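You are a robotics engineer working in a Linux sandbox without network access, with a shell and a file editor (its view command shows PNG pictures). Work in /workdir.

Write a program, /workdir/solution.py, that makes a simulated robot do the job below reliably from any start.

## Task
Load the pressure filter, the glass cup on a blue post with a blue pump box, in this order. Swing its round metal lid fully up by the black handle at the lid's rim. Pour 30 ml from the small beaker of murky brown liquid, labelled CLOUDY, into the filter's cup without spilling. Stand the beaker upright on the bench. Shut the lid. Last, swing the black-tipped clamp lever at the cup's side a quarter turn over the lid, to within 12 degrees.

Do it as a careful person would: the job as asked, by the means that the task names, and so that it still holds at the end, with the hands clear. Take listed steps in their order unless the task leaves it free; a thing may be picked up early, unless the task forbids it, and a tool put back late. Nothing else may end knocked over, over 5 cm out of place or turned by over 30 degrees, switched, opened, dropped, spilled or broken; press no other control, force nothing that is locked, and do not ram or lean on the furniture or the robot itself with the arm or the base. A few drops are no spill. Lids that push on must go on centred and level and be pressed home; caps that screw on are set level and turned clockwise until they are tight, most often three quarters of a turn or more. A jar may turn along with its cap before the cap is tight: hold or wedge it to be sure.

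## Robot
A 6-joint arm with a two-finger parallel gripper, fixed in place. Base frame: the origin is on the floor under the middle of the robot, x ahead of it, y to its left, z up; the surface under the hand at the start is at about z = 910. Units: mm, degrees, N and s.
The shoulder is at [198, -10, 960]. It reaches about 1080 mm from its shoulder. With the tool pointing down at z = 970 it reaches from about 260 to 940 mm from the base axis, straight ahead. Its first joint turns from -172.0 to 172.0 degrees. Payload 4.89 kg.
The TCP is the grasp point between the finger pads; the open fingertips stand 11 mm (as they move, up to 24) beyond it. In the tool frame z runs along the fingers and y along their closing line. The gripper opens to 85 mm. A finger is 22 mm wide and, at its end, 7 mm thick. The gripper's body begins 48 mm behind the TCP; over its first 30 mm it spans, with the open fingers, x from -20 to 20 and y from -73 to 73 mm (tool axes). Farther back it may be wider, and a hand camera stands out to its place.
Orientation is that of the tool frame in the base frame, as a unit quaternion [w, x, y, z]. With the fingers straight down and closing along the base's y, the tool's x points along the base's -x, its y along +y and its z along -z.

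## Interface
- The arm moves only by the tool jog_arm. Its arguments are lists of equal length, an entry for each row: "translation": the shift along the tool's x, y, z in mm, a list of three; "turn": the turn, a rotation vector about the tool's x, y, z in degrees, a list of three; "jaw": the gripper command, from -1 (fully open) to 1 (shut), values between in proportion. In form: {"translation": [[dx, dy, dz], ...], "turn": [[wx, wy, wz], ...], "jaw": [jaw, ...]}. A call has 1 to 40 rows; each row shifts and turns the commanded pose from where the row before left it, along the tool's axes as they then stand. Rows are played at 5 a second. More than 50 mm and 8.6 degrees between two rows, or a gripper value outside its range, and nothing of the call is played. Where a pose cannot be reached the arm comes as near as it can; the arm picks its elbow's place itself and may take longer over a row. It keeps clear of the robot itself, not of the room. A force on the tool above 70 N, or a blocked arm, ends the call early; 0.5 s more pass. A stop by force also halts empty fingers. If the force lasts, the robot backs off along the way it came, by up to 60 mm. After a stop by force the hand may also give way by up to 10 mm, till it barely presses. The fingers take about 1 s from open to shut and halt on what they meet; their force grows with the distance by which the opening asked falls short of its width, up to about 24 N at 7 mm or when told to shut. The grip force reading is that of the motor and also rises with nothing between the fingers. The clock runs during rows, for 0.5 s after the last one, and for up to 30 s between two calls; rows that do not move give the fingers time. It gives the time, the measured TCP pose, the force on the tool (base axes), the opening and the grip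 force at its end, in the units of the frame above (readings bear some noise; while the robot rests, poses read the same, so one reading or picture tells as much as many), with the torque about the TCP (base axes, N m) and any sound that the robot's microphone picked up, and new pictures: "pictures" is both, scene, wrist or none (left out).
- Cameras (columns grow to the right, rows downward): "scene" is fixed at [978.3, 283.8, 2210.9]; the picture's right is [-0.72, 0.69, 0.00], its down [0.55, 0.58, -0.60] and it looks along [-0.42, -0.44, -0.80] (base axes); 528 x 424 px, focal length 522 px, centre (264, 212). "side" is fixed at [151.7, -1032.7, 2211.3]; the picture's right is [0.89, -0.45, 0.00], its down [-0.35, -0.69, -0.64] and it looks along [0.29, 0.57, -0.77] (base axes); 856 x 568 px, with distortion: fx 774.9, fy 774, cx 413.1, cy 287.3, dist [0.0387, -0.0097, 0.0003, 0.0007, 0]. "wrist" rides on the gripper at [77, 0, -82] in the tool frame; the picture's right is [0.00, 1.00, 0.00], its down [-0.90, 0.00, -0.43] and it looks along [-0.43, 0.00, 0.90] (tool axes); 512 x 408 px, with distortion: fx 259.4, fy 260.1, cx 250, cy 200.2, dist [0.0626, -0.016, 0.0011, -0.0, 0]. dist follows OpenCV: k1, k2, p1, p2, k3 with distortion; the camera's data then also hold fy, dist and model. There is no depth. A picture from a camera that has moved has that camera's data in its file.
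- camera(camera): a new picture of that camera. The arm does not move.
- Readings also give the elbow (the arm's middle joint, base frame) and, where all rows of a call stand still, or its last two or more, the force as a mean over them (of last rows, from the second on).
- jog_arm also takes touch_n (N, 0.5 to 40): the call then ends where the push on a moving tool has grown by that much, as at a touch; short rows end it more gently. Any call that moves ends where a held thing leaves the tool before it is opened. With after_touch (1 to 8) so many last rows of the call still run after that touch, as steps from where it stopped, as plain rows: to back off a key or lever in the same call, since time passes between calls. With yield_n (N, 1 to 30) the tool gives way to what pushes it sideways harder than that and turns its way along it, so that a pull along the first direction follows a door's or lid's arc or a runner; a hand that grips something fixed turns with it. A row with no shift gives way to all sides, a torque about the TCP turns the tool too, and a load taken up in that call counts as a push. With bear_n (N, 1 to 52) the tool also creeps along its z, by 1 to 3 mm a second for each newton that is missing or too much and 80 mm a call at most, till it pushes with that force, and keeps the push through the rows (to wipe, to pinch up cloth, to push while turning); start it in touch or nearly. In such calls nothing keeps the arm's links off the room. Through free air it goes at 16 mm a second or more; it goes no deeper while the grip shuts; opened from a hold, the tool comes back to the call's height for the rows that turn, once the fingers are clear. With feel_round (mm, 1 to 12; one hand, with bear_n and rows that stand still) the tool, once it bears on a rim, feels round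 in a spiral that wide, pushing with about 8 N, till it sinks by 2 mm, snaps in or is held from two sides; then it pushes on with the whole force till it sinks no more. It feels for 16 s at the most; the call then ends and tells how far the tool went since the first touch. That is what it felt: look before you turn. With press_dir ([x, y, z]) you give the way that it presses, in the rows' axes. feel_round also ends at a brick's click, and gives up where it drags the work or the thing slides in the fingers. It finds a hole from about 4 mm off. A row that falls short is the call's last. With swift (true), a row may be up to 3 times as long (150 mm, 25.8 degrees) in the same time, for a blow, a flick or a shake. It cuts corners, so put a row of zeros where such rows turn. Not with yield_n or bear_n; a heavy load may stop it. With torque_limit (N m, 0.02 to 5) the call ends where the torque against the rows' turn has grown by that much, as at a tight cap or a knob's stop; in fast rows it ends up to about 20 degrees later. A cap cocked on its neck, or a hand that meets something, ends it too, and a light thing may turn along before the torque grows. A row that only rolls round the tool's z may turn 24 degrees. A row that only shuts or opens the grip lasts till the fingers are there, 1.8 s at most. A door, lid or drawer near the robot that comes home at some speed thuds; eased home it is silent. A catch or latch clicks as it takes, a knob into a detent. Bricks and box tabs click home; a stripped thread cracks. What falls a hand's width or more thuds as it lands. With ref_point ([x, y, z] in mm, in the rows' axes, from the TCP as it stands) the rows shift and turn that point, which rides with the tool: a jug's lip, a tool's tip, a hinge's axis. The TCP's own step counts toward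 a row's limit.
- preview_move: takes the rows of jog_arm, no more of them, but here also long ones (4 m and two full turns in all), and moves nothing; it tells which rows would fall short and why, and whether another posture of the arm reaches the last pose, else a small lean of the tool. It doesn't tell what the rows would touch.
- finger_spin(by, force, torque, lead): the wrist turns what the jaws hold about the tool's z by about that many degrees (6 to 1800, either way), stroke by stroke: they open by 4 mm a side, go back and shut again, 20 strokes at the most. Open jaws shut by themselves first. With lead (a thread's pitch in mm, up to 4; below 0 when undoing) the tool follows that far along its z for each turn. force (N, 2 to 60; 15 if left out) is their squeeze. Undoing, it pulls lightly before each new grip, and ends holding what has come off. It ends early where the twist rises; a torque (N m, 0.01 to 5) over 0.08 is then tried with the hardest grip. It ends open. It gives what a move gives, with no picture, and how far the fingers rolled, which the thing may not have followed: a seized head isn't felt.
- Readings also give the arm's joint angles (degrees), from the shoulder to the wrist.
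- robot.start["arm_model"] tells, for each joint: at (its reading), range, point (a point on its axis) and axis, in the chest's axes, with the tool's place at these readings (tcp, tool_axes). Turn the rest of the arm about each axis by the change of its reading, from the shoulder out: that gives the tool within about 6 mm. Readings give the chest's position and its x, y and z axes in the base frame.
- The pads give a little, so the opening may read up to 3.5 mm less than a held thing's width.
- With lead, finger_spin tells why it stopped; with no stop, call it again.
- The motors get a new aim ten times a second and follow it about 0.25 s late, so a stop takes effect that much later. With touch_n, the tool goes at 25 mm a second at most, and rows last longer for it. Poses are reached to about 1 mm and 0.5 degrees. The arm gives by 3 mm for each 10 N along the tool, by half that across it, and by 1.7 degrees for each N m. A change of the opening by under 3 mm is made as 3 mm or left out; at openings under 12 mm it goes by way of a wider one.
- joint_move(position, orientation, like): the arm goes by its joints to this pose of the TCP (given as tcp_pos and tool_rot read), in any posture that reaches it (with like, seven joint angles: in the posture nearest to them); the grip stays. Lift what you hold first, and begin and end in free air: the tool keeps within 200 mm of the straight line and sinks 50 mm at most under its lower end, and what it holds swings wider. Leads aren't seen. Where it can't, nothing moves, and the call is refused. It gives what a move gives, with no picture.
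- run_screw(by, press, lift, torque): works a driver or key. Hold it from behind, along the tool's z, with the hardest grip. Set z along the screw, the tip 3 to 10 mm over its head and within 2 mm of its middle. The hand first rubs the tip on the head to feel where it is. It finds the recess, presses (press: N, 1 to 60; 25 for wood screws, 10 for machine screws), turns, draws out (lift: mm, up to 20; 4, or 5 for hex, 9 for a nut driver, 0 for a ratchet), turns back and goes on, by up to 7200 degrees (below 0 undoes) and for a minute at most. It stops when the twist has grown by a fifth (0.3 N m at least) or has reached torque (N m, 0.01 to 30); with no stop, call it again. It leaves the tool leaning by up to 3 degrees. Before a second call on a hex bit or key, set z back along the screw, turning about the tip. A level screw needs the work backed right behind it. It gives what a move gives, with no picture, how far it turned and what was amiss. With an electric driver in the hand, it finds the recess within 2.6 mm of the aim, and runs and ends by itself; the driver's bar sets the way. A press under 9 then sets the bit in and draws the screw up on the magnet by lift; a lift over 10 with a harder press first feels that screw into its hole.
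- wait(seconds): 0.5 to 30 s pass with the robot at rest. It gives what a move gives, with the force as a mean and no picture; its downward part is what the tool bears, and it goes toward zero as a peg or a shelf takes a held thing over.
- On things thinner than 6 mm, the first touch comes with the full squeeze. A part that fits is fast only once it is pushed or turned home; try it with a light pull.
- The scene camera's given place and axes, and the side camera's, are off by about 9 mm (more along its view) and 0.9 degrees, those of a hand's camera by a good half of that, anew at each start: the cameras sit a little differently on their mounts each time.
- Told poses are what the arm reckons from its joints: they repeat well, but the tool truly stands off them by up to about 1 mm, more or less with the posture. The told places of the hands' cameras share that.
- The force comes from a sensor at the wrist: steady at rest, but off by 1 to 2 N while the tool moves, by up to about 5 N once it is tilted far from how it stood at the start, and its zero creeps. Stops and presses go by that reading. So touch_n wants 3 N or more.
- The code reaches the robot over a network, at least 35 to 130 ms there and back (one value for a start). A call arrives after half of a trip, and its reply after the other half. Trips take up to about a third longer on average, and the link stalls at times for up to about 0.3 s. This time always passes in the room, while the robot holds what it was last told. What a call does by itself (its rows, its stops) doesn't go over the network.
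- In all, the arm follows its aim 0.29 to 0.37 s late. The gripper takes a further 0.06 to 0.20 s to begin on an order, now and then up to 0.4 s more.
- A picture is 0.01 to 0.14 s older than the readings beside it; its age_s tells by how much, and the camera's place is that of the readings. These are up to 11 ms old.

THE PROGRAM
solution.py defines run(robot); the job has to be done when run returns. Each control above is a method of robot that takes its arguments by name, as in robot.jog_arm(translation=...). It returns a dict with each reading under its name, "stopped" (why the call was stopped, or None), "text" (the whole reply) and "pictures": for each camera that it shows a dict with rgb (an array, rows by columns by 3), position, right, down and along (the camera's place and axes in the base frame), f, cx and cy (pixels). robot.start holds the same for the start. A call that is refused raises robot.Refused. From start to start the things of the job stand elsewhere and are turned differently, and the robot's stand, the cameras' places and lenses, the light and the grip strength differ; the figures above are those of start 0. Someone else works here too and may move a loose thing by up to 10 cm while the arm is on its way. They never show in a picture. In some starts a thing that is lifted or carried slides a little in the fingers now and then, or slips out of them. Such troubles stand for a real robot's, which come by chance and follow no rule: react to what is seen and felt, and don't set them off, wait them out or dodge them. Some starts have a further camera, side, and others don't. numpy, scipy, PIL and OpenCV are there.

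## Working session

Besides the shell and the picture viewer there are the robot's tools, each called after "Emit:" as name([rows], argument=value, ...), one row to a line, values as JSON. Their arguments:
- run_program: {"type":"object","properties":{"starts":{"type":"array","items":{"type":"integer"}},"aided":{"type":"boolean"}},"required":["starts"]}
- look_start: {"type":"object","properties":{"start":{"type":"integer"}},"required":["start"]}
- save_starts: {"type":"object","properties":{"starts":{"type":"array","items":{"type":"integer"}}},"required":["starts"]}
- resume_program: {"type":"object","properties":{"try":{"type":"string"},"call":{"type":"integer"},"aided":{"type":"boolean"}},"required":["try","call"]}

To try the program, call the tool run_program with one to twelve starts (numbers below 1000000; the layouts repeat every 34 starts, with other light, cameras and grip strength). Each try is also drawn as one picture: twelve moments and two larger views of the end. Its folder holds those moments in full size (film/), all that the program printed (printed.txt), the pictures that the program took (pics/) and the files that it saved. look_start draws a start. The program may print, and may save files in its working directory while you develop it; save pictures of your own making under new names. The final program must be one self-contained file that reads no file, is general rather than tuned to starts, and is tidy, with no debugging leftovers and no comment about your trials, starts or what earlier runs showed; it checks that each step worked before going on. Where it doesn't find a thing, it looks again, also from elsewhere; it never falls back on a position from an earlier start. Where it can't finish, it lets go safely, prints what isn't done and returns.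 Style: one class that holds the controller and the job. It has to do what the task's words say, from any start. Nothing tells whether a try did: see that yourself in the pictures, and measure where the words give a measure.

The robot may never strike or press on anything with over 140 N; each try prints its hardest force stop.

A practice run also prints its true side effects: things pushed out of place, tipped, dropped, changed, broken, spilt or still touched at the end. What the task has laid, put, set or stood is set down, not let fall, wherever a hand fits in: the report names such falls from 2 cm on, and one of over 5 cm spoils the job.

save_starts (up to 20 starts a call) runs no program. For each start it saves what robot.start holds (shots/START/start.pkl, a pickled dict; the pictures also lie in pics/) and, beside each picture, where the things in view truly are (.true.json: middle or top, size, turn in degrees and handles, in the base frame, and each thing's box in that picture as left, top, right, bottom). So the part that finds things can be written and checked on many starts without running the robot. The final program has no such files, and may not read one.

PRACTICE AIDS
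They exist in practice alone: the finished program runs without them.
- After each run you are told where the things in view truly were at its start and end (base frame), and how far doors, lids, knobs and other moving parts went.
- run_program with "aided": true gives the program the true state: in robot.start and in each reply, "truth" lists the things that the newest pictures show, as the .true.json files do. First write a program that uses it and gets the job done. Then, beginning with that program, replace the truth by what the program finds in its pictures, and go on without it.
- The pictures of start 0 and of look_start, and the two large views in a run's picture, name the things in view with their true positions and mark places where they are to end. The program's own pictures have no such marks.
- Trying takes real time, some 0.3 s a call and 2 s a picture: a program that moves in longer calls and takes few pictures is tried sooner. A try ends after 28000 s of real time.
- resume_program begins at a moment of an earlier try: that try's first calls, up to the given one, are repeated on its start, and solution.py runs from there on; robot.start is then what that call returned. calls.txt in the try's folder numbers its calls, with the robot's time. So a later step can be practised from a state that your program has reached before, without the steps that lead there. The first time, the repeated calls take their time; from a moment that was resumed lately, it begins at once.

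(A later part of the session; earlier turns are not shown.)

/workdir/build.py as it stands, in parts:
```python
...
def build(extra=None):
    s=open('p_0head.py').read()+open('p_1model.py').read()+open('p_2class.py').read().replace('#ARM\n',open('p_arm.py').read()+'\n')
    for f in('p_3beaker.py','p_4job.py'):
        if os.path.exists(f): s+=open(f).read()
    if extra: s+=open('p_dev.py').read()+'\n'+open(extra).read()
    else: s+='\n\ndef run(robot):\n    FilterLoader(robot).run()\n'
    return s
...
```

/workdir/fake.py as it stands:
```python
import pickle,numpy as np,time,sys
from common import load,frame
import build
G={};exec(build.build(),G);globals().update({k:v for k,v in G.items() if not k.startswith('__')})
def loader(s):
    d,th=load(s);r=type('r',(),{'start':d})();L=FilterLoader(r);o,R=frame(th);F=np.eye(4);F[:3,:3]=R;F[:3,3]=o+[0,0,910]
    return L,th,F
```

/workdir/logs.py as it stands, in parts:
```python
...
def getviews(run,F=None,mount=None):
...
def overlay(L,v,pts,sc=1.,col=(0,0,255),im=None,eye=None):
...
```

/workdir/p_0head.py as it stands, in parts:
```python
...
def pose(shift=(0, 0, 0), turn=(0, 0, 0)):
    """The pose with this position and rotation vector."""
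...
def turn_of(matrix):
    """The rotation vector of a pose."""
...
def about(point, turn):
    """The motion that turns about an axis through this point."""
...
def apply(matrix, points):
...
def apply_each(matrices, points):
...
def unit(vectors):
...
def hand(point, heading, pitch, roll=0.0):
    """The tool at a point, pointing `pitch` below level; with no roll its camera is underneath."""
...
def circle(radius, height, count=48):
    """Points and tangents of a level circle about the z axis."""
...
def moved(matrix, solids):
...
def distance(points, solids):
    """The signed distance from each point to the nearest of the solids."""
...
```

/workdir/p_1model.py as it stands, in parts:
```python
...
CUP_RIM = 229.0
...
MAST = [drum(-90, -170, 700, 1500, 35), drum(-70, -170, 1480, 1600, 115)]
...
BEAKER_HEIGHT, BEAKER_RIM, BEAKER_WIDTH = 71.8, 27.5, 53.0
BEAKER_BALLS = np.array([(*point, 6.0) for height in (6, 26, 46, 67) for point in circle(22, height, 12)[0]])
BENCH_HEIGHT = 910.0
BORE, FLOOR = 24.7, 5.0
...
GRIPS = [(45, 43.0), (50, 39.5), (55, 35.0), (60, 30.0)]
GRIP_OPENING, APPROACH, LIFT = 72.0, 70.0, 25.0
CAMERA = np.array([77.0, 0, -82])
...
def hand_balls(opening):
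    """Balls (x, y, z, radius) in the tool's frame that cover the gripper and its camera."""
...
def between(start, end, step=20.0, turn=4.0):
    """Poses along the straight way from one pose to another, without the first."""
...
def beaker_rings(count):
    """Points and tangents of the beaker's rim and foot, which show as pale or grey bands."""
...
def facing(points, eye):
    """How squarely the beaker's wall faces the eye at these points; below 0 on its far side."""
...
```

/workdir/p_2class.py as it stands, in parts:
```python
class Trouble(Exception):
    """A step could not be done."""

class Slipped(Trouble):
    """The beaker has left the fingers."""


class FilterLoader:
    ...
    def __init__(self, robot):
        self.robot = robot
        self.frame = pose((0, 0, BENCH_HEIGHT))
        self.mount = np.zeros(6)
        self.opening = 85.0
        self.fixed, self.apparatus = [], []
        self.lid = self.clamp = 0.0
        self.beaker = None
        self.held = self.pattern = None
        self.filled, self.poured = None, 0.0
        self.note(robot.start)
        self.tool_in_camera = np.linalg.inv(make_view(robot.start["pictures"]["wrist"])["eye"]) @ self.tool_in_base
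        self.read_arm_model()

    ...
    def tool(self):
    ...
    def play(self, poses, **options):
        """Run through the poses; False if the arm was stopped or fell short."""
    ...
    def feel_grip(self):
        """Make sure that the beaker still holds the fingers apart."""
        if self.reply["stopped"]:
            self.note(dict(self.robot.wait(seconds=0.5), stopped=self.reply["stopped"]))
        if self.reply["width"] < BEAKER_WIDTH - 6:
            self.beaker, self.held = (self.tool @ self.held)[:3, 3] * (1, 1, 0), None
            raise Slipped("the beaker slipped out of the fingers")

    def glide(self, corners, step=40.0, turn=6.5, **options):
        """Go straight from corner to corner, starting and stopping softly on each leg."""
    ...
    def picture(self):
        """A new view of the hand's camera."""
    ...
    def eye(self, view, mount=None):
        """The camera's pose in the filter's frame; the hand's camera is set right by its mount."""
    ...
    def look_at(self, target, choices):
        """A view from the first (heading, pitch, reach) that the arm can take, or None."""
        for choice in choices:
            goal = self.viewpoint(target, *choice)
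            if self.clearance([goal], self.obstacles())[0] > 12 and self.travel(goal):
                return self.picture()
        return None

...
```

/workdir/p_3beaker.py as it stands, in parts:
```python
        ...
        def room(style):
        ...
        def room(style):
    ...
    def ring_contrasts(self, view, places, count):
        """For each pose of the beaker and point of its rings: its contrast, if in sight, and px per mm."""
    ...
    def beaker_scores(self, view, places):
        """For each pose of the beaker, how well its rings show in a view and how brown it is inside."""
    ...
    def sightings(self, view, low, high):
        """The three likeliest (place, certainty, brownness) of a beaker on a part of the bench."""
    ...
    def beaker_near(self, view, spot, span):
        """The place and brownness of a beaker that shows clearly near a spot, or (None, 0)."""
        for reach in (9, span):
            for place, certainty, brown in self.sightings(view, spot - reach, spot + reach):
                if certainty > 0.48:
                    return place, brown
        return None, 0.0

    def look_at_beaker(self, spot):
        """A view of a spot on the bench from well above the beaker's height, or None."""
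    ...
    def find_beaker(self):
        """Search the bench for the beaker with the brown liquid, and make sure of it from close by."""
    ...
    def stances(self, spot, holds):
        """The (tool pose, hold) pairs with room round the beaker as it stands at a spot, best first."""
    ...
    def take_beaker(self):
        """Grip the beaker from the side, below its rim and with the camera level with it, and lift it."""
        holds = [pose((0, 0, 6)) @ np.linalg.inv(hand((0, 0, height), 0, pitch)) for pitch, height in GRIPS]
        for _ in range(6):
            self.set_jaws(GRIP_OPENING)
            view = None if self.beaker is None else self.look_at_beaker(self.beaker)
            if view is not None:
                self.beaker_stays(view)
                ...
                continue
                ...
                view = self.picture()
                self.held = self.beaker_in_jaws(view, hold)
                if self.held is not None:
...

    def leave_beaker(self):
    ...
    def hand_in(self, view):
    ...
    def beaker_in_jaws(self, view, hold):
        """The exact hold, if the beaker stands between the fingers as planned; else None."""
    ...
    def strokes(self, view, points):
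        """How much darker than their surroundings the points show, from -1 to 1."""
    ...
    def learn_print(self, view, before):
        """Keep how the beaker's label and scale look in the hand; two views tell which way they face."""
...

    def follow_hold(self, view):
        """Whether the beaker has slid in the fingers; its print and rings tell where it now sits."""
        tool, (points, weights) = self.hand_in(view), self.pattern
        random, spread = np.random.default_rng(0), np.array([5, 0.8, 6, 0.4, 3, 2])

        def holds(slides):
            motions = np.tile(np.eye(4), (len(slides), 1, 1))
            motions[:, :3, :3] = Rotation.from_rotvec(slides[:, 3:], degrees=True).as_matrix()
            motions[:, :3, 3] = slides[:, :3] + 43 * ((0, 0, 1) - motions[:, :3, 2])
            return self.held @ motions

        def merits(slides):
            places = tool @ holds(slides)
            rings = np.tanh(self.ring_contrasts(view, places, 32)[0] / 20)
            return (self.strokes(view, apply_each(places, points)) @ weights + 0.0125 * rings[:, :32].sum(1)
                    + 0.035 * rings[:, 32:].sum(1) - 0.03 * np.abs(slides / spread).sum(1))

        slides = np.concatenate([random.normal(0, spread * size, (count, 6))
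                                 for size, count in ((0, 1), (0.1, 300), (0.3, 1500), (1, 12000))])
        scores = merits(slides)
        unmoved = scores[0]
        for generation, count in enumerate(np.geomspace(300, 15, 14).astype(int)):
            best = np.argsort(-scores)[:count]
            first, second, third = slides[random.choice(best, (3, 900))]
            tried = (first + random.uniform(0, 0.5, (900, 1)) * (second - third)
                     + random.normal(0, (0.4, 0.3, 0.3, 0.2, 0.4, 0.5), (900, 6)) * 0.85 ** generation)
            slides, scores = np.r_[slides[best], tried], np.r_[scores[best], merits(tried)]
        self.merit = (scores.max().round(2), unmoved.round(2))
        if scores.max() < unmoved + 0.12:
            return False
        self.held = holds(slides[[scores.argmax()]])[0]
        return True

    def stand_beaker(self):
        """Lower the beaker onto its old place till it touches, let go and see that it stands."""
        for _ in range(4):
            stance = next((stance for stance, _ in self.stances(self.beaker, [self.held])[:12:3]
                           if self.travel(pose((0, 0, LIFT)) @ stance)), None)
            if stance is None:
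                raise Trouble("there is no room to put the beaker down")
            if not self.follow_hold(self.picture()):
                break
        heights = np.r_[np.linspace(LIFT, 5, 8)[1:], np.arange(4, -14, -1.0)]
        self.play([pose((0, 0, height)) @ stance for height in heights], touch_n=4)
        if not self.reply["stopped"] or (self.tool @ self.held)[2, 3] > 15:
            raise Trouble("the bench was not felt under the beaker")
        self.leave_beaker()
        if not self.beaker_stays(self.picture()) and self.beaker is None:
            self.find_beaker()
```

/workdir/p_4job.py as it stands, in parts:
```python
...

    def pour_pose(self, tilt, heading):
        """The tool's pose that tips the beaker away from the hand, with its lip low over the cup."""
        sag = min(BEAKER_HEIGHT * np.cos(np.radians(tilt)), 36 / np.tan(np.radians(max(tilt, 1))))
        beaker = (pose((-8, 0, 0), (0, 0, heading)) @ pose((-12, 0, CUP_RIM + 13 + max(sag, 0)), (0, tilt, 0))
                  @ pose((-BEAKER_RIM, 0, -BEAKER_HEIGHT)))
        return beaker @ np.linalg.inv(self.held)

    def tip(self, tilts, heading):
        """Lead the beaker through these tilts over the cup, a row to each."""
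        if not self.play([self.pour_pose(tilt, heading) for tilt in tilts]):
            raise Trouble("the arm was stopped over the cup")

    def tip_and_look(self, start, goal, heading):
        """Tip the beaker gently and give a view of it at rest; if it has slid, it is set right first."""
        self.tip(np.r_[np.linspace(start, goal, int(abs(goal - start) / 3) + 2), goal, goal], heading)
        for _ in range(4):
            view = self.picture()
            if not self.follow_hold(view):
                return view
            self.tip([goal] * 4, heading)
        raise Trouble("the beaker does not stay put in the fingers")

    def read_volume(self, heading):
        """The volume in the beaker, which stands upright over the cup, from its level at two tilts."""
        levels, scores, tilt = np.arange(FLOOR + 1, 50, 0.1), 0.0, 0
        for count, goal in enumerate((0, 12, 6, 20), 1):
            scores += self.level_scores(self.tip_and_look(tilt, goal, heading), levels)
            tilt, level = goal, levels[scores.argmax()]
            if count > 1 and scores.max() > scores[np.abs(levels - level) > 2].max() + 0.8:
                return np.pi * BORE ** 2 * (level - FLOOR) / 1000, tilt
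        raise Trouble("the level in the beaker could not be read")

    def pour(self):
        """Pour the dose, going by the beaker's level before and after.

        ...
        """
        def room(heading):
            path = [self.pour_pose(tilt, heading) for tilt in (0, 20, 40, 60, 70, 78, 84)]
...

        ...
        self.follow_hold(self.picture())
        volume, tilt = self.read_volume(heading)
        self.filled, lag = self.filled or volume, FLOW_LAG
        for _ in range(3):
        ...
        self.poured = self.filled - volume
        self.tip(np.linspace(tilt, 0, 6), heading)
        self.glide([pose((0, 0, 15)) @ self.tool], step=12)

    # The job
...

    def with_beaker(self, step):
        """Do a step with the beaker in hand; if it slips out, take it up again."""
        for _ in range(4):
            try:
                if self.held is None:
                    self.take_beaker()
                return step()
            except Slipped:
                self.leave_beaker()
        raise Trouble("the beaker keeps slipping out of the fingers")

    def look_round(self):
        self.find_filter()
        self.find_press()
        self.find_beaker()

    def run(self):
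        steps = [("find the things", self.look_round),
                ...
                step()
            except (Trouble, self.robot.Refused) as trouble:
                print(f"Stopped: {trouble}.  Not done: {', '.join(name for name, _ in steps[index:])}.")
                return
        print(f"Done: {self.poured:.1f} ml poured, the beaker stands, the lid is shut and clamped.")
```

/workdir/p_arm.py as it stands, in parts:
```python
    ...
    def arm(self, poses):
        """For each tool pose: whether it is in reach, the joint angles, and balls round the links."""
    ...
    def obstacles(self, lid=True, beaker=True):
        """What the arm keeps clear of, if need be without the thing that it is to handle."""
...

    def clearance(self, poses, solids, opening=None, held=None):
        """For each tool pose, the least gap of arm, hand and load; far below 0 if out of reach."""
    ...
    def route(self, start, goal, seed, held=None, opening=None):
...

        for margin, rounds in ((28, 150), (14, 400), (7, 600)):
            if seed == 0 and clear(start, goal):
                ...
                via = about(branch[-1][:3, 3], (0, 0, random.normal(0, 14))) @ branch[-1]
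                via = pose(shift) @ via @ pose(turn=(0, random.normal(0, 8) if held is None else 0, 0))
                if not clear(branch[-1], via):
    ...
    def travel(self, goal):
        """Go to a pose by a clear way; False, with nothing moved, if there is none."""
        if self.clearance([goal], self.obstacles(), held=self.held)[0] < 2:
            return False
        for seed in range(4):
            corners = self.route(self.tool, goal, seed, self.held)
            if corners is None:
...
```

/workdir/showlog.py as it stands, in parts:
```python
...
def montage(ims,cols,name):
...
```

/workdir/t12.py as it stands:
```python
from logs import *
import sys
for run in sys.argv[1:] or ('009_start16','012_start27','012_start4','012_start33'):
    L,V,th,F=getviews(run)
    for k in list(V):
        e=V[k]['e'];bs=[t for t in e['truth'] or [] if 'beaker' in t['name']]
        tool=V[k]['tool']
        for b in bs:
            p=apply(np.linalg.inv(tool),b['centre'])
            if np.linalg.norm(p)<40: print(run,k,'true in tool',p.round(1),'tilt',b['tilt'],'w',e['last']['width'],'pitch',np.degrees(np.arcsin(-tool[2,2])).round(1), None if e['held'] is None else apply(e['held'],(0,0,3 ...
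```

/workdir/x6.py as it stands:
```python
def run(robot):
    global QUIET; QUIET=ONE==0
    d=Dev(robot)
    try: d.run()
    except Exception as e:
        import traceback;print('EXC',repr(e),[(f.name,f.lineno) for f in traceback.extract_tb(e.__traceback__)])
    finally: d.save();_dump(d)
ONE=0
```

Emit:
run_program(starts=[27,4,13,18], aided=true)

```text
start 27: the program ran to its end; ended at 120 s after 62 calls; force stops 0; side effects: beaker is still touched; picture: runs/014_start27/film.png
truly, at the start (base frame, mm): lid of the pressure filter middle [459.0, -487.0, 1147.0], turned to -0.0 degrees (shut 0.0, open 100.0); small beaker middle [738.0, -431.0, 946.0], turned -2.0 degrees; filter cup middle [460.0, -488.0, 1109.0], turned -135.0 degrees; extraction bench worktop top [999.0, 26.0, 910.0], turned -135.0 degrees; lid clamp of the pressure filter middle [412.0, -529.0, 1164.0], turned to 0.0 degrees (shut 0.0, open 90.0); filter pad middle [460.0, -488.0, 1084.0], turned 45.0 degrees
truly, at the end (base frame, mm): lid of the pressure filter middle [513.0, -542.0, 1218.0], turned to 99.2 degrees (shut 0.0, open 100.0); small beaker middle [462.0, -431.0, 1173.0], turned -33.0 degrees; filter cup middle [460.0, -488.0, 1109.0], turned -135.0 degrees; lid clamp of the pressure filter middle [412.0, -529.0, 1164.0], turned to 0.0 degrees (shut 0.0, open 90.0); filter pad middle [460.0, -488.0, 1084.0], turned 45.0 degrees; pump switch of the pressure filter middle [499.0, -351.0, 971.0], turned to -0.0 degrees (shut 0.0, open 50.0); filter pad tray middle [508.0, -253.0, 914.0], turned 45.0 degrees; filter pad middle [537.0, -224.0, 916.0], turned 45.0 degrees; measuring jug middle [417.0, -743.0, 975.0], turned 135.0 degrees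; small beaker middle [193.0, -575.0, 946.0], turned 45.0 degrees; platen of the peel press middle [799.0, -177.0, 1192.0], slid to 0.0 (shut 0.0, open 100.0)
truly, parts that move: lid of the pressure filter turns from 0 (shut) to 100 (open) degrees: -0 at the start, -0 to 100 on the way, 99.2 at the end; lid clamp of the pressure filter turns from 0 (shut) to 90 (open) degrees: 0 at the start, 0 to 0 on the way, 0 at the end; pump switch of the pressure filter turns from 0 (shut) to 50 (open) degrees: -0 at the start, -0 to -0 on the way, -0 at the end; power dial of the extraction isolator turns from 0 (shut) to 90 (open) degrees: 90 at the start, 90 to 90 on the way, 90 at the end; platen of the peel press slides from 0 (shut) to 100 (open) mm: 0 at the start, 0 to 0 on the way, 0 at the end; handwheel of the peel press turns from 0 (shut) to 1080 (open) degrees: 0 at the start, 0 to 0 on the way, 0 at the end; head of the copper still turns from 0 (shut) to 92 (open) degrees: -0 at the start, -0 to -0 on the way, -0 at the end
  lid 99.3
  hold 13_pou slid [ 9.3 -0.  -2. ] 0.2 0.26 0.08 tilt 0.2 true 0 err [11.4 -0.6 22.5]
  hold 14_tip slid [ 3.2 -0.   0.3] -0.6 0.33 0.14 tilt 1.2 true 4 err [13.4  0.7 22.2]
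  hold 15_tip slid [ 3.7 -0.   1.9] -1.5 0.3 0.05 tilt 1.2 true 8 err [14.7  0.6 18.9]
  hold 16_tip slid [-0.4 -0.   1.9] 1.0 0.28 0.0 tilt 0.8 true 11 err [12.4 -0.3 17.6]
  hold 17_tip slid [ 2.  -0.3  5. ] -2.5 0.25 0.07 tilt 2.2 true 11 err [15.1 -0.1 19.4]
Stopped: the beaker does not stay put in the fingers.  Not done: pour, stand the beaker on the bench, shut the lid, turn the clamp.

start 4: the program ran to its end; ended at 212 s after 99 calls; force stops 0; side effects: none; picture: runs/014_start4/film.png
truly, at the start (base frame, mm): lid of the pressure filter middle [619.0, -170.0, 1147.0], turned to -0.0 degrees (shut 0.0, open 100.0); small beaker middle [748.0, 155.0, 946.0], turned 149.0 degrees; filter cup middle [620.0, -170.0, 1109.0], turned -90.0 degrees; lid clamp of the pressure filter middle [616.0, -233.0, 1164.0], turned to 0.0 degrees (shut 0.0, open 90.0); filter pad middle [620.0, -170.0, 1084.0], turned 90.0 degrees
truly, at the end (base frame, mm): lid of the pressure filter middle [619.0, -170.0, 1147.0], turned to -0.0 degrees (shut 0.0, open 100.0); small beaker middle [748.0, 154.0, 946.0], turned 153.0 degrees; filter cup middle [620.0, -170.0, 1109.0], turned -90.0 degrees; extraction bench worktop top [638.0, 575.0, 910.0], turned -90.0 degrees; lid clamp of the pressure filter middle [620.0, -228.0, 1164.0], turned to 89.8 degrees (shut 0.0, open 90.0); filter pad middle [620.0, -169.0, 1094.0], turned 90.0 degrees; power dial of the extraction isolator middle [868.0, -420.0, 1420.0], turned to 90.0 degrees (shut 0.0, open 90.0); pump switch of the pressure filter middle [551.0, -45.0, 971.0], turned to -0.0 degrees (shut 0.0, open 50.0); measuring jug middle [771.0, -380.0, 975.0], turned -180.0 degrees; head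 of the copper still middle [600.0, -641.0, 1204.0], turned to -0.0 degrees (shut 0.0, open 92.0); small beaker middle [447.0, -420.0, 946.0], turned 90.0 degrees
truly, parts that move: lid of the pressure filter turns from 0 (shut) to 100 (open) degrees: -0 at the start, -0 to 100 on the way, -0 at the end; lid clamp of the pressure filter turns from 0 (shut) to 90 (open) degrees: 0 at the start, 0 to 89.8 on the way, 89.8 at the end; handwheel of the peel press turns from 0 (shut) to 1080 (open) degrees: 0 at the start, 0 to 0 on the way, 0 at the end; pump switch of the pressure filter turns from 0 (shut) to 50 (open) degrees: -0 at the start, -0 to -0 on the way, -0 at the end; power dial of the extraction isolator turns from 0 (shut) to 90 (open) degrees: 90 at the start, 90 to 90 on the way, 90 at the end; platen of the peel press slides from 0 (shut) to 100 (open) mm: 0 at the start, 0 to 0 on the way, 0 at the end; head of the copper still turns from 0 (shut) to 92 (open) degrees: -0 at the start, -0 to -0 on the way, -0 at the end
  lid 100.3
  hold 13_pou slid [ 0.4 -0.  -1.8] 0.3 1.19 -0.15 tilt 0.3 true 0 err [-1.  -0.4  0.1]
  vol 45.2 12 t 107.2 h -60
  hold 16_tip slid [-0.1  0.4 -0.2] -5.5 0.72 0.25 tilt 49.8 true 55 err [ 0.3  0.3 -0.7]
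  hold 17_tip slid [ 0.2 -0.3 -0.3] 0.4 0.84 0.71 tilt 55.7 true 61 err [ 0.8 -0.2 -0.7]
  hold 18_tip slid [-0.  0.  0.] 0.0 0.85 0.84 tilt 55.3 true 61 err [ 0.6 -0.1 -0.8]
  hold 19_tip slid [0.8 0.  0.1] 4.6 0.75 0.09 tilt 4.5 true 5 err [ 0.1 -0.1  0.1]
  vol 6.3 12 t 138.6 h -60
  lid -0.0
  clamp 88.8
Done: 38.9 ml poured, the beaker stands, the lid is shut and clamped.

start 13: the program ran to its end; ended at 212 s after 97 calls; force stops 0; side effects: none; picture: runs/014_start13/film.png
truly, at the start (base frame, mm): lid of the pressure filter middle [619.0, 180.0, 1147.0], turned to -0.0 degrees (shut 0.0, open 100.0); small beaker middle [673.0, 467.0, 946.0], turned -176.0 degrees; filter cup middle [620.0, 180.0, 1109.0], turned -90.0 degrees; extraction bench worktop top [638.0, 925.0, 910.0], turned -90.0 degrees; lid clamp of the pressure filter middle [615.0, 117.0, 1164.0], turned to 0.0 degrees (shut 0.0, open 90.0)
truly, at the end (base frame, mm): lid of the pressure filter middle [619.0, 180.0, 1147.0], turned to -0.0 degrees (shut 0.0, open 100.0); small beaker middle [673.0, 467.0, 946.0], turned -176.0 degrees; filter cup middle [620.0, 180.0, 1109.0], turned -90.0 degrees; extraction bench worktop top [638.0, 925.0, 910.0], turned -90.0 degrees; lid clamp of the pressure filter middle [620.0, 122.0, 1164.0], turned to 90.0 degrees (shut 0.0, open 90.0); filter pad middle [620.0, 181.0, 1093.0], turned 90.0 degrees; measuring jug middle [771.0, -30.0, 975.0], turned -180.0 degrees; pump switch of the pressure filter middle [551.0, 305.0, 971.0], turned to -0.0 degrees (shut 0.0, open 50.0); head of the copper still middle [600.0, -291.0, 1204.0], turned to -0.0 degrees (shut 0.0, open 92.0); small beaker middle [439.0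, -70.0, 946.0], turned 90.0 degrees
truly, parts that move: lid of the pressure filter turns from 0 (shut) to 100 (open) degrees: -0 at the start, -0 to 100 on the way, -0 at the end; lid clamp of the pressure filter turns from 0 (shut) to 90 (open) degrees: 0 at the start, 0 to 90 on the way, 90 at the end; pump switch of the pressure filter turns from 0 (shut) to 50 (open) degrees: -0 at the start, -0 to -0 on the way, -0 at the end; platen of the peel press slides from 0 (shut) to 100 (open) mm: 0 at the start, 0 to 0 on the way, 0 at the end; handwheel of the peel press turns from 0 (shut) to 1080 (open) degrees: 0 at the start, 0 to 0 on the way, 0 at the end; head of the copper still turns from 0 (shut) to 92 (open) degrees: -0 at the start, -0 to -0 on the way, -0 at the end; power dial of the extraction isolator turns from 0 (shut) to 90 (open) degrees: 90 at the start, 90 to 90 on the way, 90 at the end
  lid 98.8
  vol 45.4 12 t 108.3 h -60
  hold 16_tip slid [-1.4  0.1  0.5] -4.4 0.71 0.51 tilt 50.7 true 55 err [-0.1  2.1  2.7]
  hold 17_tip slid [-0.  0.  0.] -0.0 0.63 0.61 tilt 55.5 true 60 err [-0.2  1.2  2.8]
  hold 18_tip slid [ 1.3 -0.2 -0.8] 3.8 1.2 0.31 tilt 3.8 true 4 err [1.6 2.1 1.4]
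  vol 8.4 12 t 136.8 h -60
  lid -0.3
  clamp 88.3
Done: 37.0 ml poured, the beaker stands, the lid is shut and clamped.

start 18: the program ran to its end; ended at 157 s after 92 calls; force stops 0; side effects: none; picture: runs/014_start18/film.png
truly, at the start (base frame, mm): lid of the pressure filter middle [669.0, -220.0, 1147.0], turned to -0.0 degrees (shut 0.0, open 100.0); small beaker middle [816.0, 15.0, 946.0], turned 73.0 degrees; filter cup middle [670.0, -220.0, 1109.0], turned -90.0 degrees; extraction bench worktop top [688.0, 525.0, 910.0], turned -90.0 degrees; lid clamp of the pressure filter middle [666.0, -283.0, 1164.0], turned to 0.0 degrees (shut 0.0, open 90.0)
truly, at the end (base frame, mm): lid of the pressure filter middle [747.0, -220.0, 1218.0], turned to 100.0 degrees (shut 0.0, open 100.0); small beaker middle [816.0, 15.0, 946.0], turned 73.0 degrees; filter cup middle [670.0, -220.0, 1109.0], turned -90.0 degrees; extraction bench worktop top [688.0, 525.0, 910.0], turned -90.0 degrees; lid clamp of the pressure filter middle [666.0, -283.0, 1164.0], turned to 0.0 degrees (shut 0.0, open 90.0); pump switch of the pressure filter middle [601.0, -95.0, 971.0], turned to -0.0 degrees (shut 0.0, open 50.0); filter pad middle [513.0, 21.0, 916.0], turned 90.0 degrees; filter pad tray middle [513.0, -20.0, 914.0], turned 90.0 degrees; filter pad middle [670.0, -220.0, 1084.0], turned 90.0 degrees; platen of the peel press middle [690.0, 240.0, 1192.0], slid to 0.0 (shut 0.0, open 100.0); handwheel of the peel press middle [675.0, 240.0, 1376.0], turned to 0.0 degrees (shut 0.0, open 1080.0)
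truly, parts that move: lid of the pressure filter turns from 0 (shut) to 100 (open) degrees: -0 at the start, -0 to 100 on the way, 100 at the end; lid clamp of the pressure filter turns from 0 (shut) to 90 (open) degrees: 0 at the start, 0 to 0 on the way, 0 at the end; pump switch of the pressure filter turns from 0 (shut) to 50 (open) degrees: -0 at the start, -0 to -0 on the way, -0 at the end; platen of the peel press slides from 0 (shut) to 100 (open) mm: 0 at the start, 0 to 0 on the way, 0 at the end; handwheel of the peel press turns from 0 (shut) to 1080 (open) degrees: 0 at the start, 0 to 0 on the way, 0 at the end; power dial of the extraction isolator turns from 0 (shut) to 90 (open) degrees: 90 at the start, 90 to 90 on the way, 90 at the end
  lid 100.3
Stopped: the beaker could not be gripped.  Not done: pour, stand the beaker on the bench, shut the lid, turn the clamp.
```

```bash
cd /workdir && python3 t12.py 014_start27 | cut -c13-; python3 t12.py 014_start18 | cut -c13-; cat > t11.py <<'E'
from logs import *
ims=[]
for arg in sys.argv[1:]:
  run,idx=arg.split(':');L,V,th,F=getviews(run)
  for k in V:
    if k.split('_')[0] in idx.split(','):
        v=V[k];H=v['e'].get('fitted')
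        im=overlay(L,v,apply(np.linalg.inv(L.frame)@v['tool']@H,beaker_rings(32)[0]),1.5) if H is not None else cv2.resize(v['raw'][:,:,::-1],None,fx=1.5,fy=1.5,interpolation=cv2.INTER_CUBIC)
        im=im[130:,200:560].copy();cv2.putText(im,run[9:]+':'+k,(5,20),0,0.6,(0,255,255),2);ims.append(im)
montage(ims,5,'v/m.png')
E
python3 t11.py 014_start27:12,13,17 014_start4:12,16,18 014_start13:12,16 014_start18:11,14
```

```text
11_take_beaker true in tool [1.  1.8 4.9] tilt 0 w 72.5 pitch 54.9 None
12_take_beaker true in tool [ 0.2 -0.2  5.8] tilt 0 w 55.8 pitch 54.9 None
13_pour true in tool [15.1 -0.4 23.6] tilt 0 w 56.6 pitch 54.6 [-0.8 -1.   4.8]
14_tip_and_look true in tool [13.6 -0.7 24.2] tilt 4 w 56.6 pitch 54.2 [-7.2 -1.  11.8]
15_tip_and_look true in tool [ 8.2 -0.5 21.9] tilt 8 w 56.2 pitch 55.6 [-10.1  -1.   13.5]
16_tip_and_look true in tool [ 5.2 -0.2 19.8] tilt 11 w 56.2 pitch 56.6 [-14.4  -1.3  14.1]
17_tip_and_look true in tool [ 3.3 -0.6 17.9] tilt 11 w 55.8 pitch 56.1 [-15.   -1.2  12.2]
```

View /workdir/v/m.png

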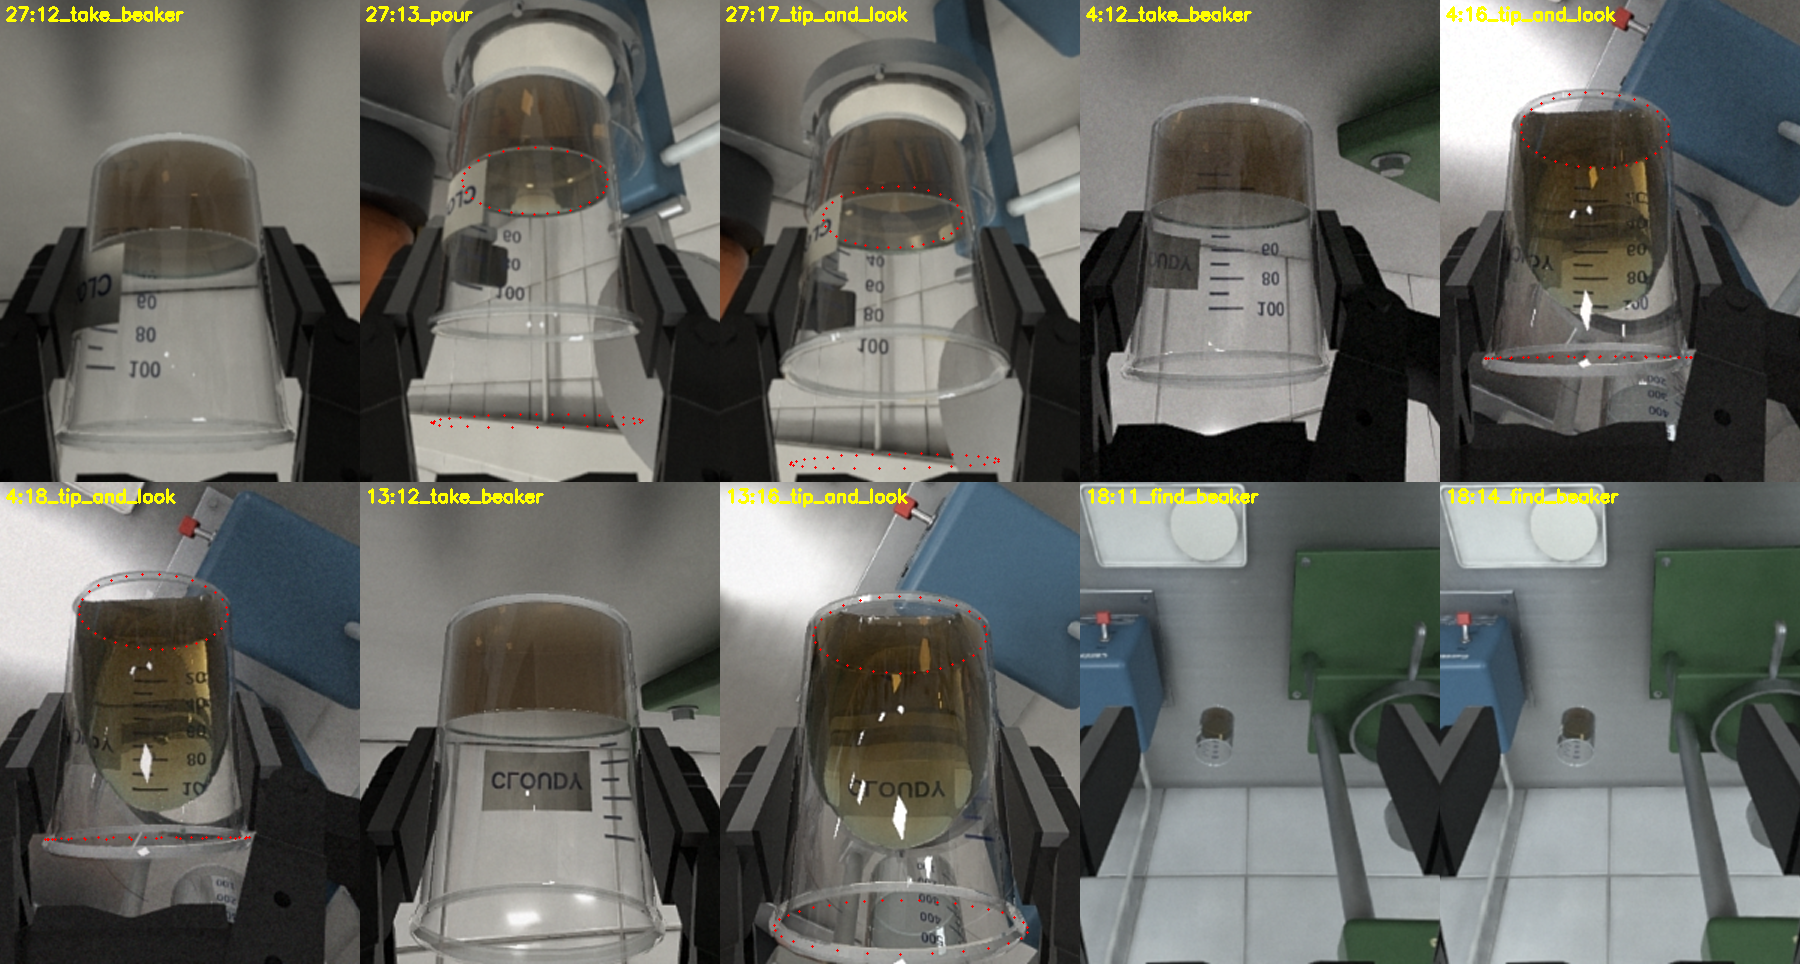

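```bash
cd /workdir; cat > t24.py <<'E'
from logs import *
run=sys.argv[1];L,V,th,F=getviews(run);ims=[]
for k in V:
    if k.split('_')[0] in sys.argv[2:]:
        v=V[k];b=v['e']['beaker'];print(k,b)
        if b is not None:
            print([(p.round(1),round(c,2),round(br,2)) for p,c,br in L.sightings(v,b-9,b+9)],L.beaker_scores(v,pose(b)[None]))
        im=overlay(L,v,beaker_rings(24)[0]+(b if b is not None else 0),1.6);ims.append(im)
montage(ims,2,'v/m.png')
E
python3 t24.py 014_start18 9 10 | sed 's/np.float..//g'
```

```text
9_look_at_beaker [145.95159264 234.93950705   0.        ]
[(array([145.9, 235. ,   0. ]), (0.69), (0.4))] (array([0.69145685]), array([0.4001102], dtype=float32))
10_take_beaker [145.93567274 235.04034701   0.        ]
[(array([146.8, 235.4,   0. ]), (0.39), (0.97))] (array([0.39415259]), array([0.9653345], dtype=float32))
```

View /workdir/v/m.png

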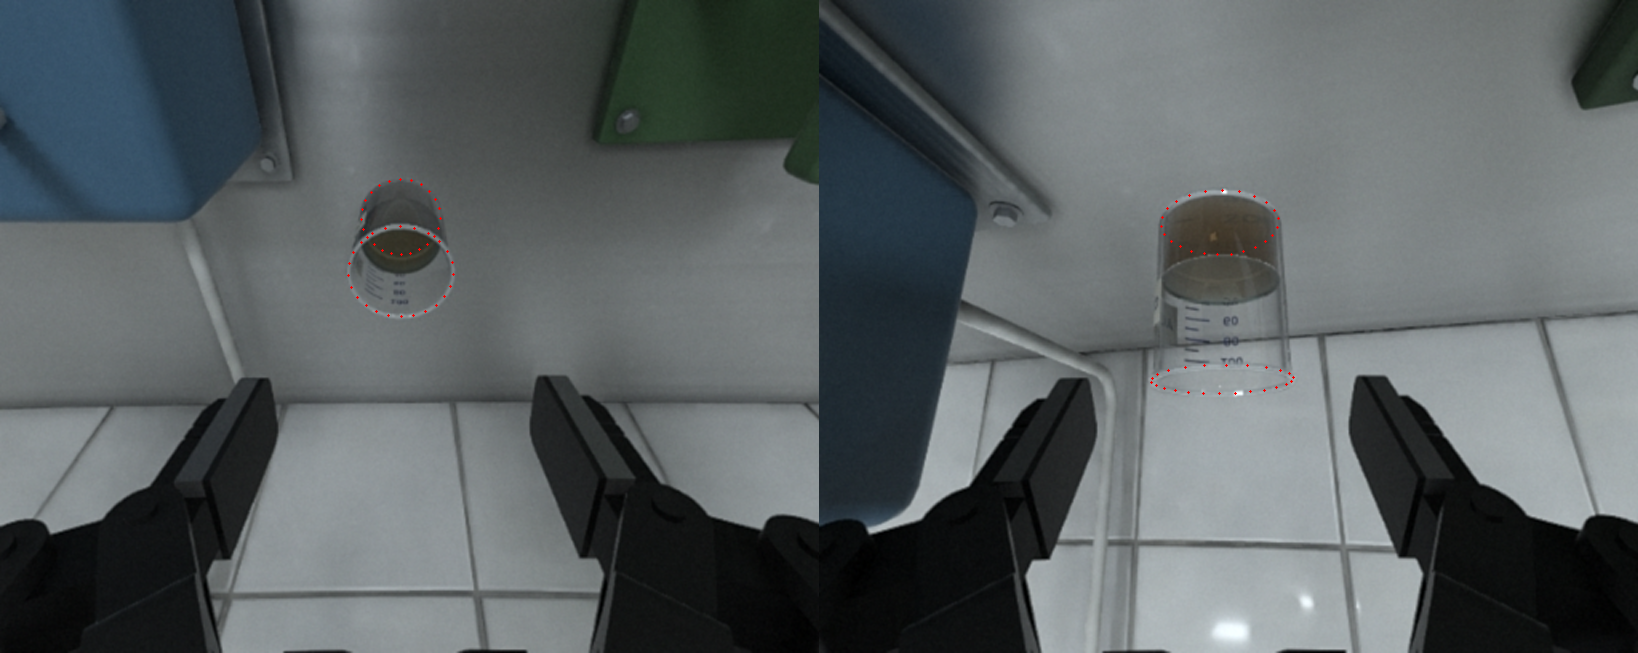

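```bash
cd /workdir && python3 - <<'E'
s=open('p_3beaker.py').read()
a=s.index('    def follow_hold(');b=s.index('    def stand_beaker(')
s=s[:a]+'''    def follow_hold(self, view):
        """Whether the beaker has slid in the fingers; its print and rings tell where it now sits."""
        tool, (points, weights) = self.hand_in(view), self.pattern
        place = tool @ self.held
        dry = (points - (0, 0, 36)) @ place[2, :3] > 0
        weights = weights * (dry | (facing(points, apply(np.linalg.inv(place), self.eye(view)[:3, 3])) > 0))
        weights /= max(np.abs(weights).sum(), 0.5)
        random, spread = np.random.default_rng(0), np.array([5, 0.8, 6, 0.4, 3, 2])

        def holds(slides):
            motions = np.tile(np.eye(4), (len(slides), 1, 1))
            motions[:, :3, :3] = Rotation.from_rotvec(slides[:, 3:], degrees=True).as_matrix()
            motions[:, :3, 3] = slides[:, :3] + 43 * ((0, 0, 1) - motions[:, :3, 2])
            return self.held @ motions

        def merits(slides):
            places = tool @ holds(slides)
            rings = np.tanh(self.ring_contrasts(view, places, 32)[0] / 20)
            return (self.strokes(view, apply_each(places, points)) @ weights + 0.0125 * rings[:, :32].sum(1)
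                    + 0.035 * rings[:, 32:].sum(1) - 0.03 * np.abs(slides / spread).sum(1))

        slides = np.concatenate([random.normal(0, spread * size, (count, 6))
                                 for size, count in ((0, 1), (0.1, 300), (0.3, 1500), (1, 9000), (0.6, 12000))])
        slides[-12000:, :3] -= np.outer(random.uniform(0, 30, 12000), place[2, :3])
        scores = merits(slides)
        unmoved = scores[0]
        for generation, count in enumerate(np.geomspace(300, 15, 14).astype(int)):
            best = np.argsort(-scores)[:count]
            first, second, third = slides[random.choice(best, (3, 900))]
            tried = (first + random.uniform(0, 0.5, (900, 1)) * (second - third)
                     + random.normal(0, (0.4, 0.3, 0.3, 0.2, 0.4, 0.5), (900, 6)) * 0.85 ** generation)
            slides, scores = np.r_[slides[best], tried], np.r_[scores[best], merits(tried)]
        self.merit = (scores.max().round(2), unmoved.round(2), slides[scores.argmax()][[0, 2, 4]].round(1))
        if scores.max() < unmoved + 0.12:
            return False
        self.held = holds(slides[[scores.argmax()]])[0]
        return True

'''+s[b:]
s=s.replace("                if certainty > 0.48:\n","                if certainty > 0.48 - 0.2 * brown:\n")
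open('p_3beaker.py','w').write(s)
E
cat > t23.py <<'E'
from logs import *
for run in sys.argv[1:]:
    L,V,th,F=getviews(run);ks=list(V);L.held=None;print(run);out=''
    for i,k in enumerate(ks):
        v=V[k];e=v['e']
        if 'take' in k and e['last']['width']<60:
            p=np.degrees(np.arcsin(-v['tool'][2,2]));g=min(GRIPS,key=lambda g:abs(g[0]-p));nom=pose((0,0,6))@np.linalg.inv(hand((0,0,g[1]),0,g[0]))
            L.held=H0=L.beaker_in_jaws(v,nom);L.learn_print(v,V[ks[i-2]]);R=np.linalg.inv(H0)
            print(' grasp',k[:2],(np.linalg.inv(nom)@H0)[:3,3].round(1),L.beaker_scores(v,(L.hand_in(v)@H0)[None])[0].round(2))
        elif e['held'] is not None:
            r=L.follow_hold(v);H=L.held;tilt=np.degrees(np.arccos((v['tool']@H)[2,2]))
            tr=min(((apply(np.linalg.inv(v['tool']),t['centre']),t['tilt']) for t in e['truth'] or [dict(name='beaker',centre=(0,0,0),tilt=-1)] if 'beaker' in t['name']),key=lambda b:np.linalg.norm(b[0]))
            err=apply(R@H,(0,0,36))-apply(R,tr[0])
            if r or L.merit[0]-L.merit[1]>.07 or tilt>30 or L.merit[0]<.7 or (tr[1]>=0 and(np.abs(err).max()>2.5 or abs(tilt-tr[1])>1.4)): print('  ',k[:6],r,*L.merit,'tilt',tilt.round(1),*((tr[1],'err',err.round(1)) if tr[1]>=0 else ()))
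E
python3 t23.py 013_start33 014_start27 014_start4 014_start13
```

```text
013_start33
 grasp 15 [-0.  -0.5 -0.1] [0.96]
   16_pou True 1.32 -0.0 [-2.9 -0.6  0.3] tilt 0.5 0 err [ 0.2 -1.4 -0.4]
   19_tip False 1.16 1.08 [ 0.7  0.1 -0.2] tilt 12.4 12 err [ 0.2 -1.3 -0.6]
   20_tip False 0.79 0.74 [ 0.7 -0.1  0.3] tilt 54.5 55 err [ 0.1 -0.4 -0.3]
   22_tip False 1.18 1.1 [ 0.7  0.  -0.2] tilt 12.2 12 err [-0.2 -0.7 -0.2]
   23_sta True 1.41 0.7 [-1.9  0.4 -2.2] tilt 1.7 2 err [ 0.7 -0.9 -0.4]
014_start27
 grasp 12 [-0.  -1.   0.4] [0.64]
   13_pou True 0.55 0.09 [ -1.3 -23.4  -0.2] tilt 0.6 0 err [ 1.  -0.6  1. ]
   14_tip True 0.5 0.27 [ 6.   0.5 -0.5] tilt 1.5 4 err [5.6 0.  1.2]
   15_tip True 0.52 0.09 [ 2.3  4.3 -6.1] tilt 6.3 8 err [ 5.4 -0.2  0.6]
   16_tip True 0.55 0.21 [ 1.3  4.2 -4.6] tilt 9.8 11 err [ 5.4 -0.5  1.5]
   17_tip True 0.56 0.02 [-0.   1.9 -1.4] tilt 11.7 11 err [ 4.8 -0.1  0.8]
014_start4
 grasp 12 [ 0.   0.3 -0.1] [0.8]
   13_pou True 1.3 -0.16 [ 0.4 -1.8  0.2] tilt 0.3 0 err [-1.  -0.5  0.1]
   16_tip False 0.44 0.36 [ 0.9 -0.5  0.2] tilt 55.2 55 err [-0.2 -0.2 -0.5]
   17_tip False 0.47 0.42 [ 1.  -0.4  0.1] tilt 60.7 61 err [ 0.2 -0.3 -0.1]
   18_tip False 0.47 0.41 [ 0.7 -0.2  0.5] tilt 60.3 61 err [-0.  -0.2 -0.3]
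014_start13
 grasp 12 [-0.   0.8  1.2] [0.7]
   16_tip False 0.47 0.44 [ 0.1 -0.3 -0.1] tilt 55.1 55 err [0.6 2.  2.1]
   17_tip False 0.47 0.43 [ 0.3 -0.3 -0. ] tilt 59.9 60 err [0.4 1.1 2.3]
```

```bash
cd /workdir && python3 - <<'E'
s=open('p_arm.py').read()
a=s.index('    def clearance(');b=s.index('        for margin, rounds in')
s=s[:a]+'''    def clearance(self, poses, solids, opening=None):
        """For each tool pose, the least gap of arm and hand; far below 0 if out of reach."""
        balls = hand_balls(self.opening if opening is None else opening)
        fine, _, centres, radii = self.arm(poses)
        centres = np.concatenate([centres, apply_each(np.array(poses), balls[:, :3])], 1)
        solids = solids + moved(np.linalg.inv(self.frame), MAST)
        gaps = (distance(centres, solids) - np.r_[radii + 3, balls[:, 3]]).min(1)
        return np.where(fine, gaps, -999.0)

    def load_clearance(self, poses, solids, drop=0.0):
        """For each tool pose, the least gap of the beaker in the hand, even if it slides down by `drop`."""
        if self.held is None:
            return np.full(len(poses), 999.0)
        centres = np.concatenate([circle(22, height, 12)[0] for height in np.linspace(6 - drop, 67, 6)])
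        return distance(apply_each(np.array(poses) @ self.held, centres), solids).min(1) - 6

    def route(self, start, goal, seed):
        """The corners of a clear way from one pose to another, or None; a load stays upright."""
        solids, random = self.obstacles(), np.random.default_rng(seed)

        def gaps(poses):
            return np.c_[self.clearance(poses, solids), self.load_clearance(poses, solids, LONGEST_SLIDE)]

        def clear(a, b):
            poses = np.array([a] + between(a, b, 10 if margin < 20 else 20, 3))
            wanted = np.full((len(poses), 2), float(margin))
            for end, gap in ends:
                away = np.linalg.norm(poses[:, :3, 3] - end[:3, 3], axis=1, keepdims=True)
                wanted = np.minimum(wanted, gap - np.maximum(0.2 * gap, 1) + 0.004 * margin * away)
            return (np.abs(np.diff(self.arm(poses)[1], axis=0)).max() < 25
                    and np.all(gaps(poses[::-4]) >= wanted[::-4]) and np.all(gaps(poses) >= wanted))

        ends = list(zip((start, goal), gaps([start, goal])))
'''+s[b:]
s=s.replace("if held is None else 0","if self.held is None else 0").replace("self.obstacles(), held=self.held)","self.obstacles())").replace("self.route(self.tool, goal, seed, self.held)","self.route(self.tool, goal, seed)")
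open('p_arm.py','w').write(s)
s=open('p_1model.py').read()
s=s.replace("BEAKER_BALLS = np.array([(*point, 6.0) for height in (6, 26, 46, 67) for point in circle(22, height, 12)[0]])\n","")
s=s.replace("GRIP_OPENING, APPROACH, LIFT = 72.0, 70.0, 25.0","GRIP_OPENING, APPROACH, LIFT, LONGEST_SLIDE = 72.0, 70.0, 32.0, 26.0")
open('p_1model.py','w').write(s)
s=open('p_2class.py').read()
s=s.replace('''class Slipped(Trouble):
    """The beaker has left the fingers."""
''','''class LostHold(Trouble):
    """The beaker has left the fingers, or slid so far in them that it must be gripped anew."""
''').replace("raise Slipped(","raise LostHold(").replace("self.held = self.pattern = None","self.held = self.gripped = self.pattern = None")
open('p_2class.py','w').write(s)
s=open('p_3beaker.py').read()
s=s.replace("self.held = self.beaker_in_jaws(view, hold)","self.held = self.gripped = self.beaker_in_jaws(view, hold)")
a=s.index('    def stand_beaker(')
s=s[:a]+'''    def stand_beaker(self):
        """Lower the beaker onto its old place till it touches, let go and see that it stands."""
        self.follow_hold(self.picture())
        if not any(self.travel(pose((0, 0, LIFT)) @ stance)
                   for stance, _ in self.stances(self.beaker, [self.held])[:12:3]):
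            raise Trouble("there is no room to put the beaker down")
        touched = False
        for _ in range(6):
            self.follow_hold(self.picture())
            place = self.tool @ self.held
            height, heading = place[2, 3], np.degrees(np.arctan2(place[1, 0], place[0, 0]))
            if touched and height < 4 and place[2, 2] > np.cos(np.radians(6)):
                break
            stance = pose((*place[:2, 3], 0), (0, 0, heading)) @ np.linalg.inv(self.held)
            heights = np.r_[np.linspace(max(height, 6), 5, 8), np.arange(4, -10, -1.0)]
            self.play([pose((0, 0, each)) @ stance for each in heights], touch_n=4)
            touched = bool(self.reply["stopped"])
        else:
            raise Trouble("the bench was not felt under the beaker")
        self.beaker = place[:3, 3] * (1, 1, 0)
        self.leave_beaker()
        spot = self.beaker_near(self.picture(), self.beaker, 120)[0]
        if spot is None:
            view = self.look_at_beaker(self.beaker)
            spot = None if view is None else self.beaker_near(view, self.beaker, 120)[0]
        self.beaker = spot
        if spot is None:
            self.find_beaker()
'''
open('p_3beaker.py','w').write(s)
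s=open('p_4job.py').read()
a=s.index('    def pour_pose(');b=s.index('    def read_volume(')
s=s[:a]+'''    def pour_pose(self, tilt, heading):
        """The tool's pose that tips the beaker away from the hand; the steeper, the lower over the cup."""
        sag = min(BEAKER_HEIGHT * np.cos(np.radians(tilt)), 36 / np.tan(np.radians(max(tilt, 1))))
        lip = CUP_RIM + 13 + max(sag, 0) + np.interp(tilt, [15, 50], [LONGEST_SLIDE, 0])
        beaker = (pose((-8, 0, 0), (0, 0, heading)) @ pose((-12, 0, lip), (0, tilt, 0))
                  @ pose((-BEAKER_RIM, 0, -BEAKER_HEIGHT)))
        return beaker @ np.linalg.inv(self.held)

    def room_to_pour(self, heading):
        path = [self.pour_pose(tilt, heading) for tilt in (0, 15, 30, 45, 60, 70, 78, 84)]
        return np.min([self.clearance(path, self.obstacles(), BEAKER_WIDTH),
                       self.load_clearance(path, self.obstacles())])

    def tip(self, tilts, heading):
        """Lead the beaker through these tilts over the cup, a row to each."""
        if not self.play([self.pour_pose(tilt, heading) for tilt in tilts]):
            raise Trouble("the arm was stopped over the cup")

    def tip_and_look(self, start, goal, heading):
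        """Tip the beaker gently and give a view of it at rest; if it has slid, it is set right first."""
        self.tip(np.r_[np.linspace(start, goal, int(abs(goal - start) / 3) + 2), goal, goal], heading)
        for _ in range(4):
            view = self.picture()
            if not self.follow_hold(view):
                return view
            self.glide([self.pour_pose(goal, heading)], step=12, turn=3)
            slide = np.linalg.inv(self.gripped) @ self.held
            if (np.linalg.norm(slide[:3, 3]) > 12 or np.linalg.norm(turn_of(slide)) > 10
                    or self.room_to_pour(heading) < 4):
                break
        self.tip(np.linspace(goal, 0, int(goal / 3) + 2), heading)
        raise LostHold("the beaker does not stay put in the fingers")

'''+s[b:]
a=s.index('        def room(heading):');b=s.index('        volume, tilt = self.read_volume(heading)\n        self.filled')
s=s[:a]+'''        heading = max(range(-120, 31, 5), key=self.room_to_pour)
        if self.room_to_pour(heading) < 3 or not self.travel(self.pour_pose(0, heading)):
            raise Trouble("there is no room to pour")
'''+s[b:]
s=s.replace('''        self.tip(np.linspace(tilt, 0, 6), heading)
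        self.glide([pose((0, 0, 15)) @ self.tool], step=12)
''','''        self.tip(np.linspace(tilt, 0, 6), heading)
''')
a=s.index('    def with_beaker(');b=s.index('    def look_round(')
s=s[:a]+'''    def with_beaker(self, step):
        """Do a step with the beaker in hand, and grip it anew whenever the hold is lost."""
        loose = False
        for _ in range(8):
            try:
                if loose and self.held is not None:
                    self.stand_beaker()
                if self.held is None:
                    self.take_beaker()
                return step()
            except LostHold:
                loose = True
                if self.held is None:
                    self.leave_beaker()
        raise Trouble("the beaker keeps slipping")

'''+s[b:]
s=s.replace('''            except (Trouble, self.robot.Refused) as trouble:
''','''            except (Trouble, self.robot.Refused) as trouble:
                self.let_go()
''').replace('''    def run(self):''','''    def let_go(self):
        """After a failure, put down what the hand still holds, as far as that can be done."""
        try:
            if self.held is not None:
                tilt = self.tool @ self.held
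                upright = about(self.tool[:3, 3], np.degrees(np.arccos(tilt[2, 2].clip(-1, 1)))
                                * unit(np.cross(tilt[:3, 2], (0, 0, 1))))
                self.glide([pose((0, 0, 50 * (1 - tilt[2, 2]))) @ upright @ self.tool], step=12, turn=4)
                self.stand_beaker()
        except (Trouble, self.robot.Refused) as trouble:
            print(f"The beaker could not be put down: {trouble}.")

    def run(self):''')
open('p_4job.py','w').write(s)
E
python3 build.py x6.py && cat > t25.py <<'E'
from logs import *
L,V,th,F=getviews('014_start4');L.lid=100
for p,h in GRIPS:
  for sl in (0,-10):
    L.held=pose((0,0,6))@np.linalg.inv(hand((0,0,h),0,p))@pose((0,0,sl))
    hs=range(-120,31,5);r=[L.room_to_pour(x) for x in hs];print(p,sl,hs[np.argmax(r)],round(max(r),1))
E
python3 t25.py
```

```text
45 0 -50 13.3
45 -10 -95 12.7
50 0 -50 13.3
50 -10 -50 9.9
55 0 -50 7.2
55 -10 -50 6.3
60 0 -55 3.1
60 -10 -115 0.1
```

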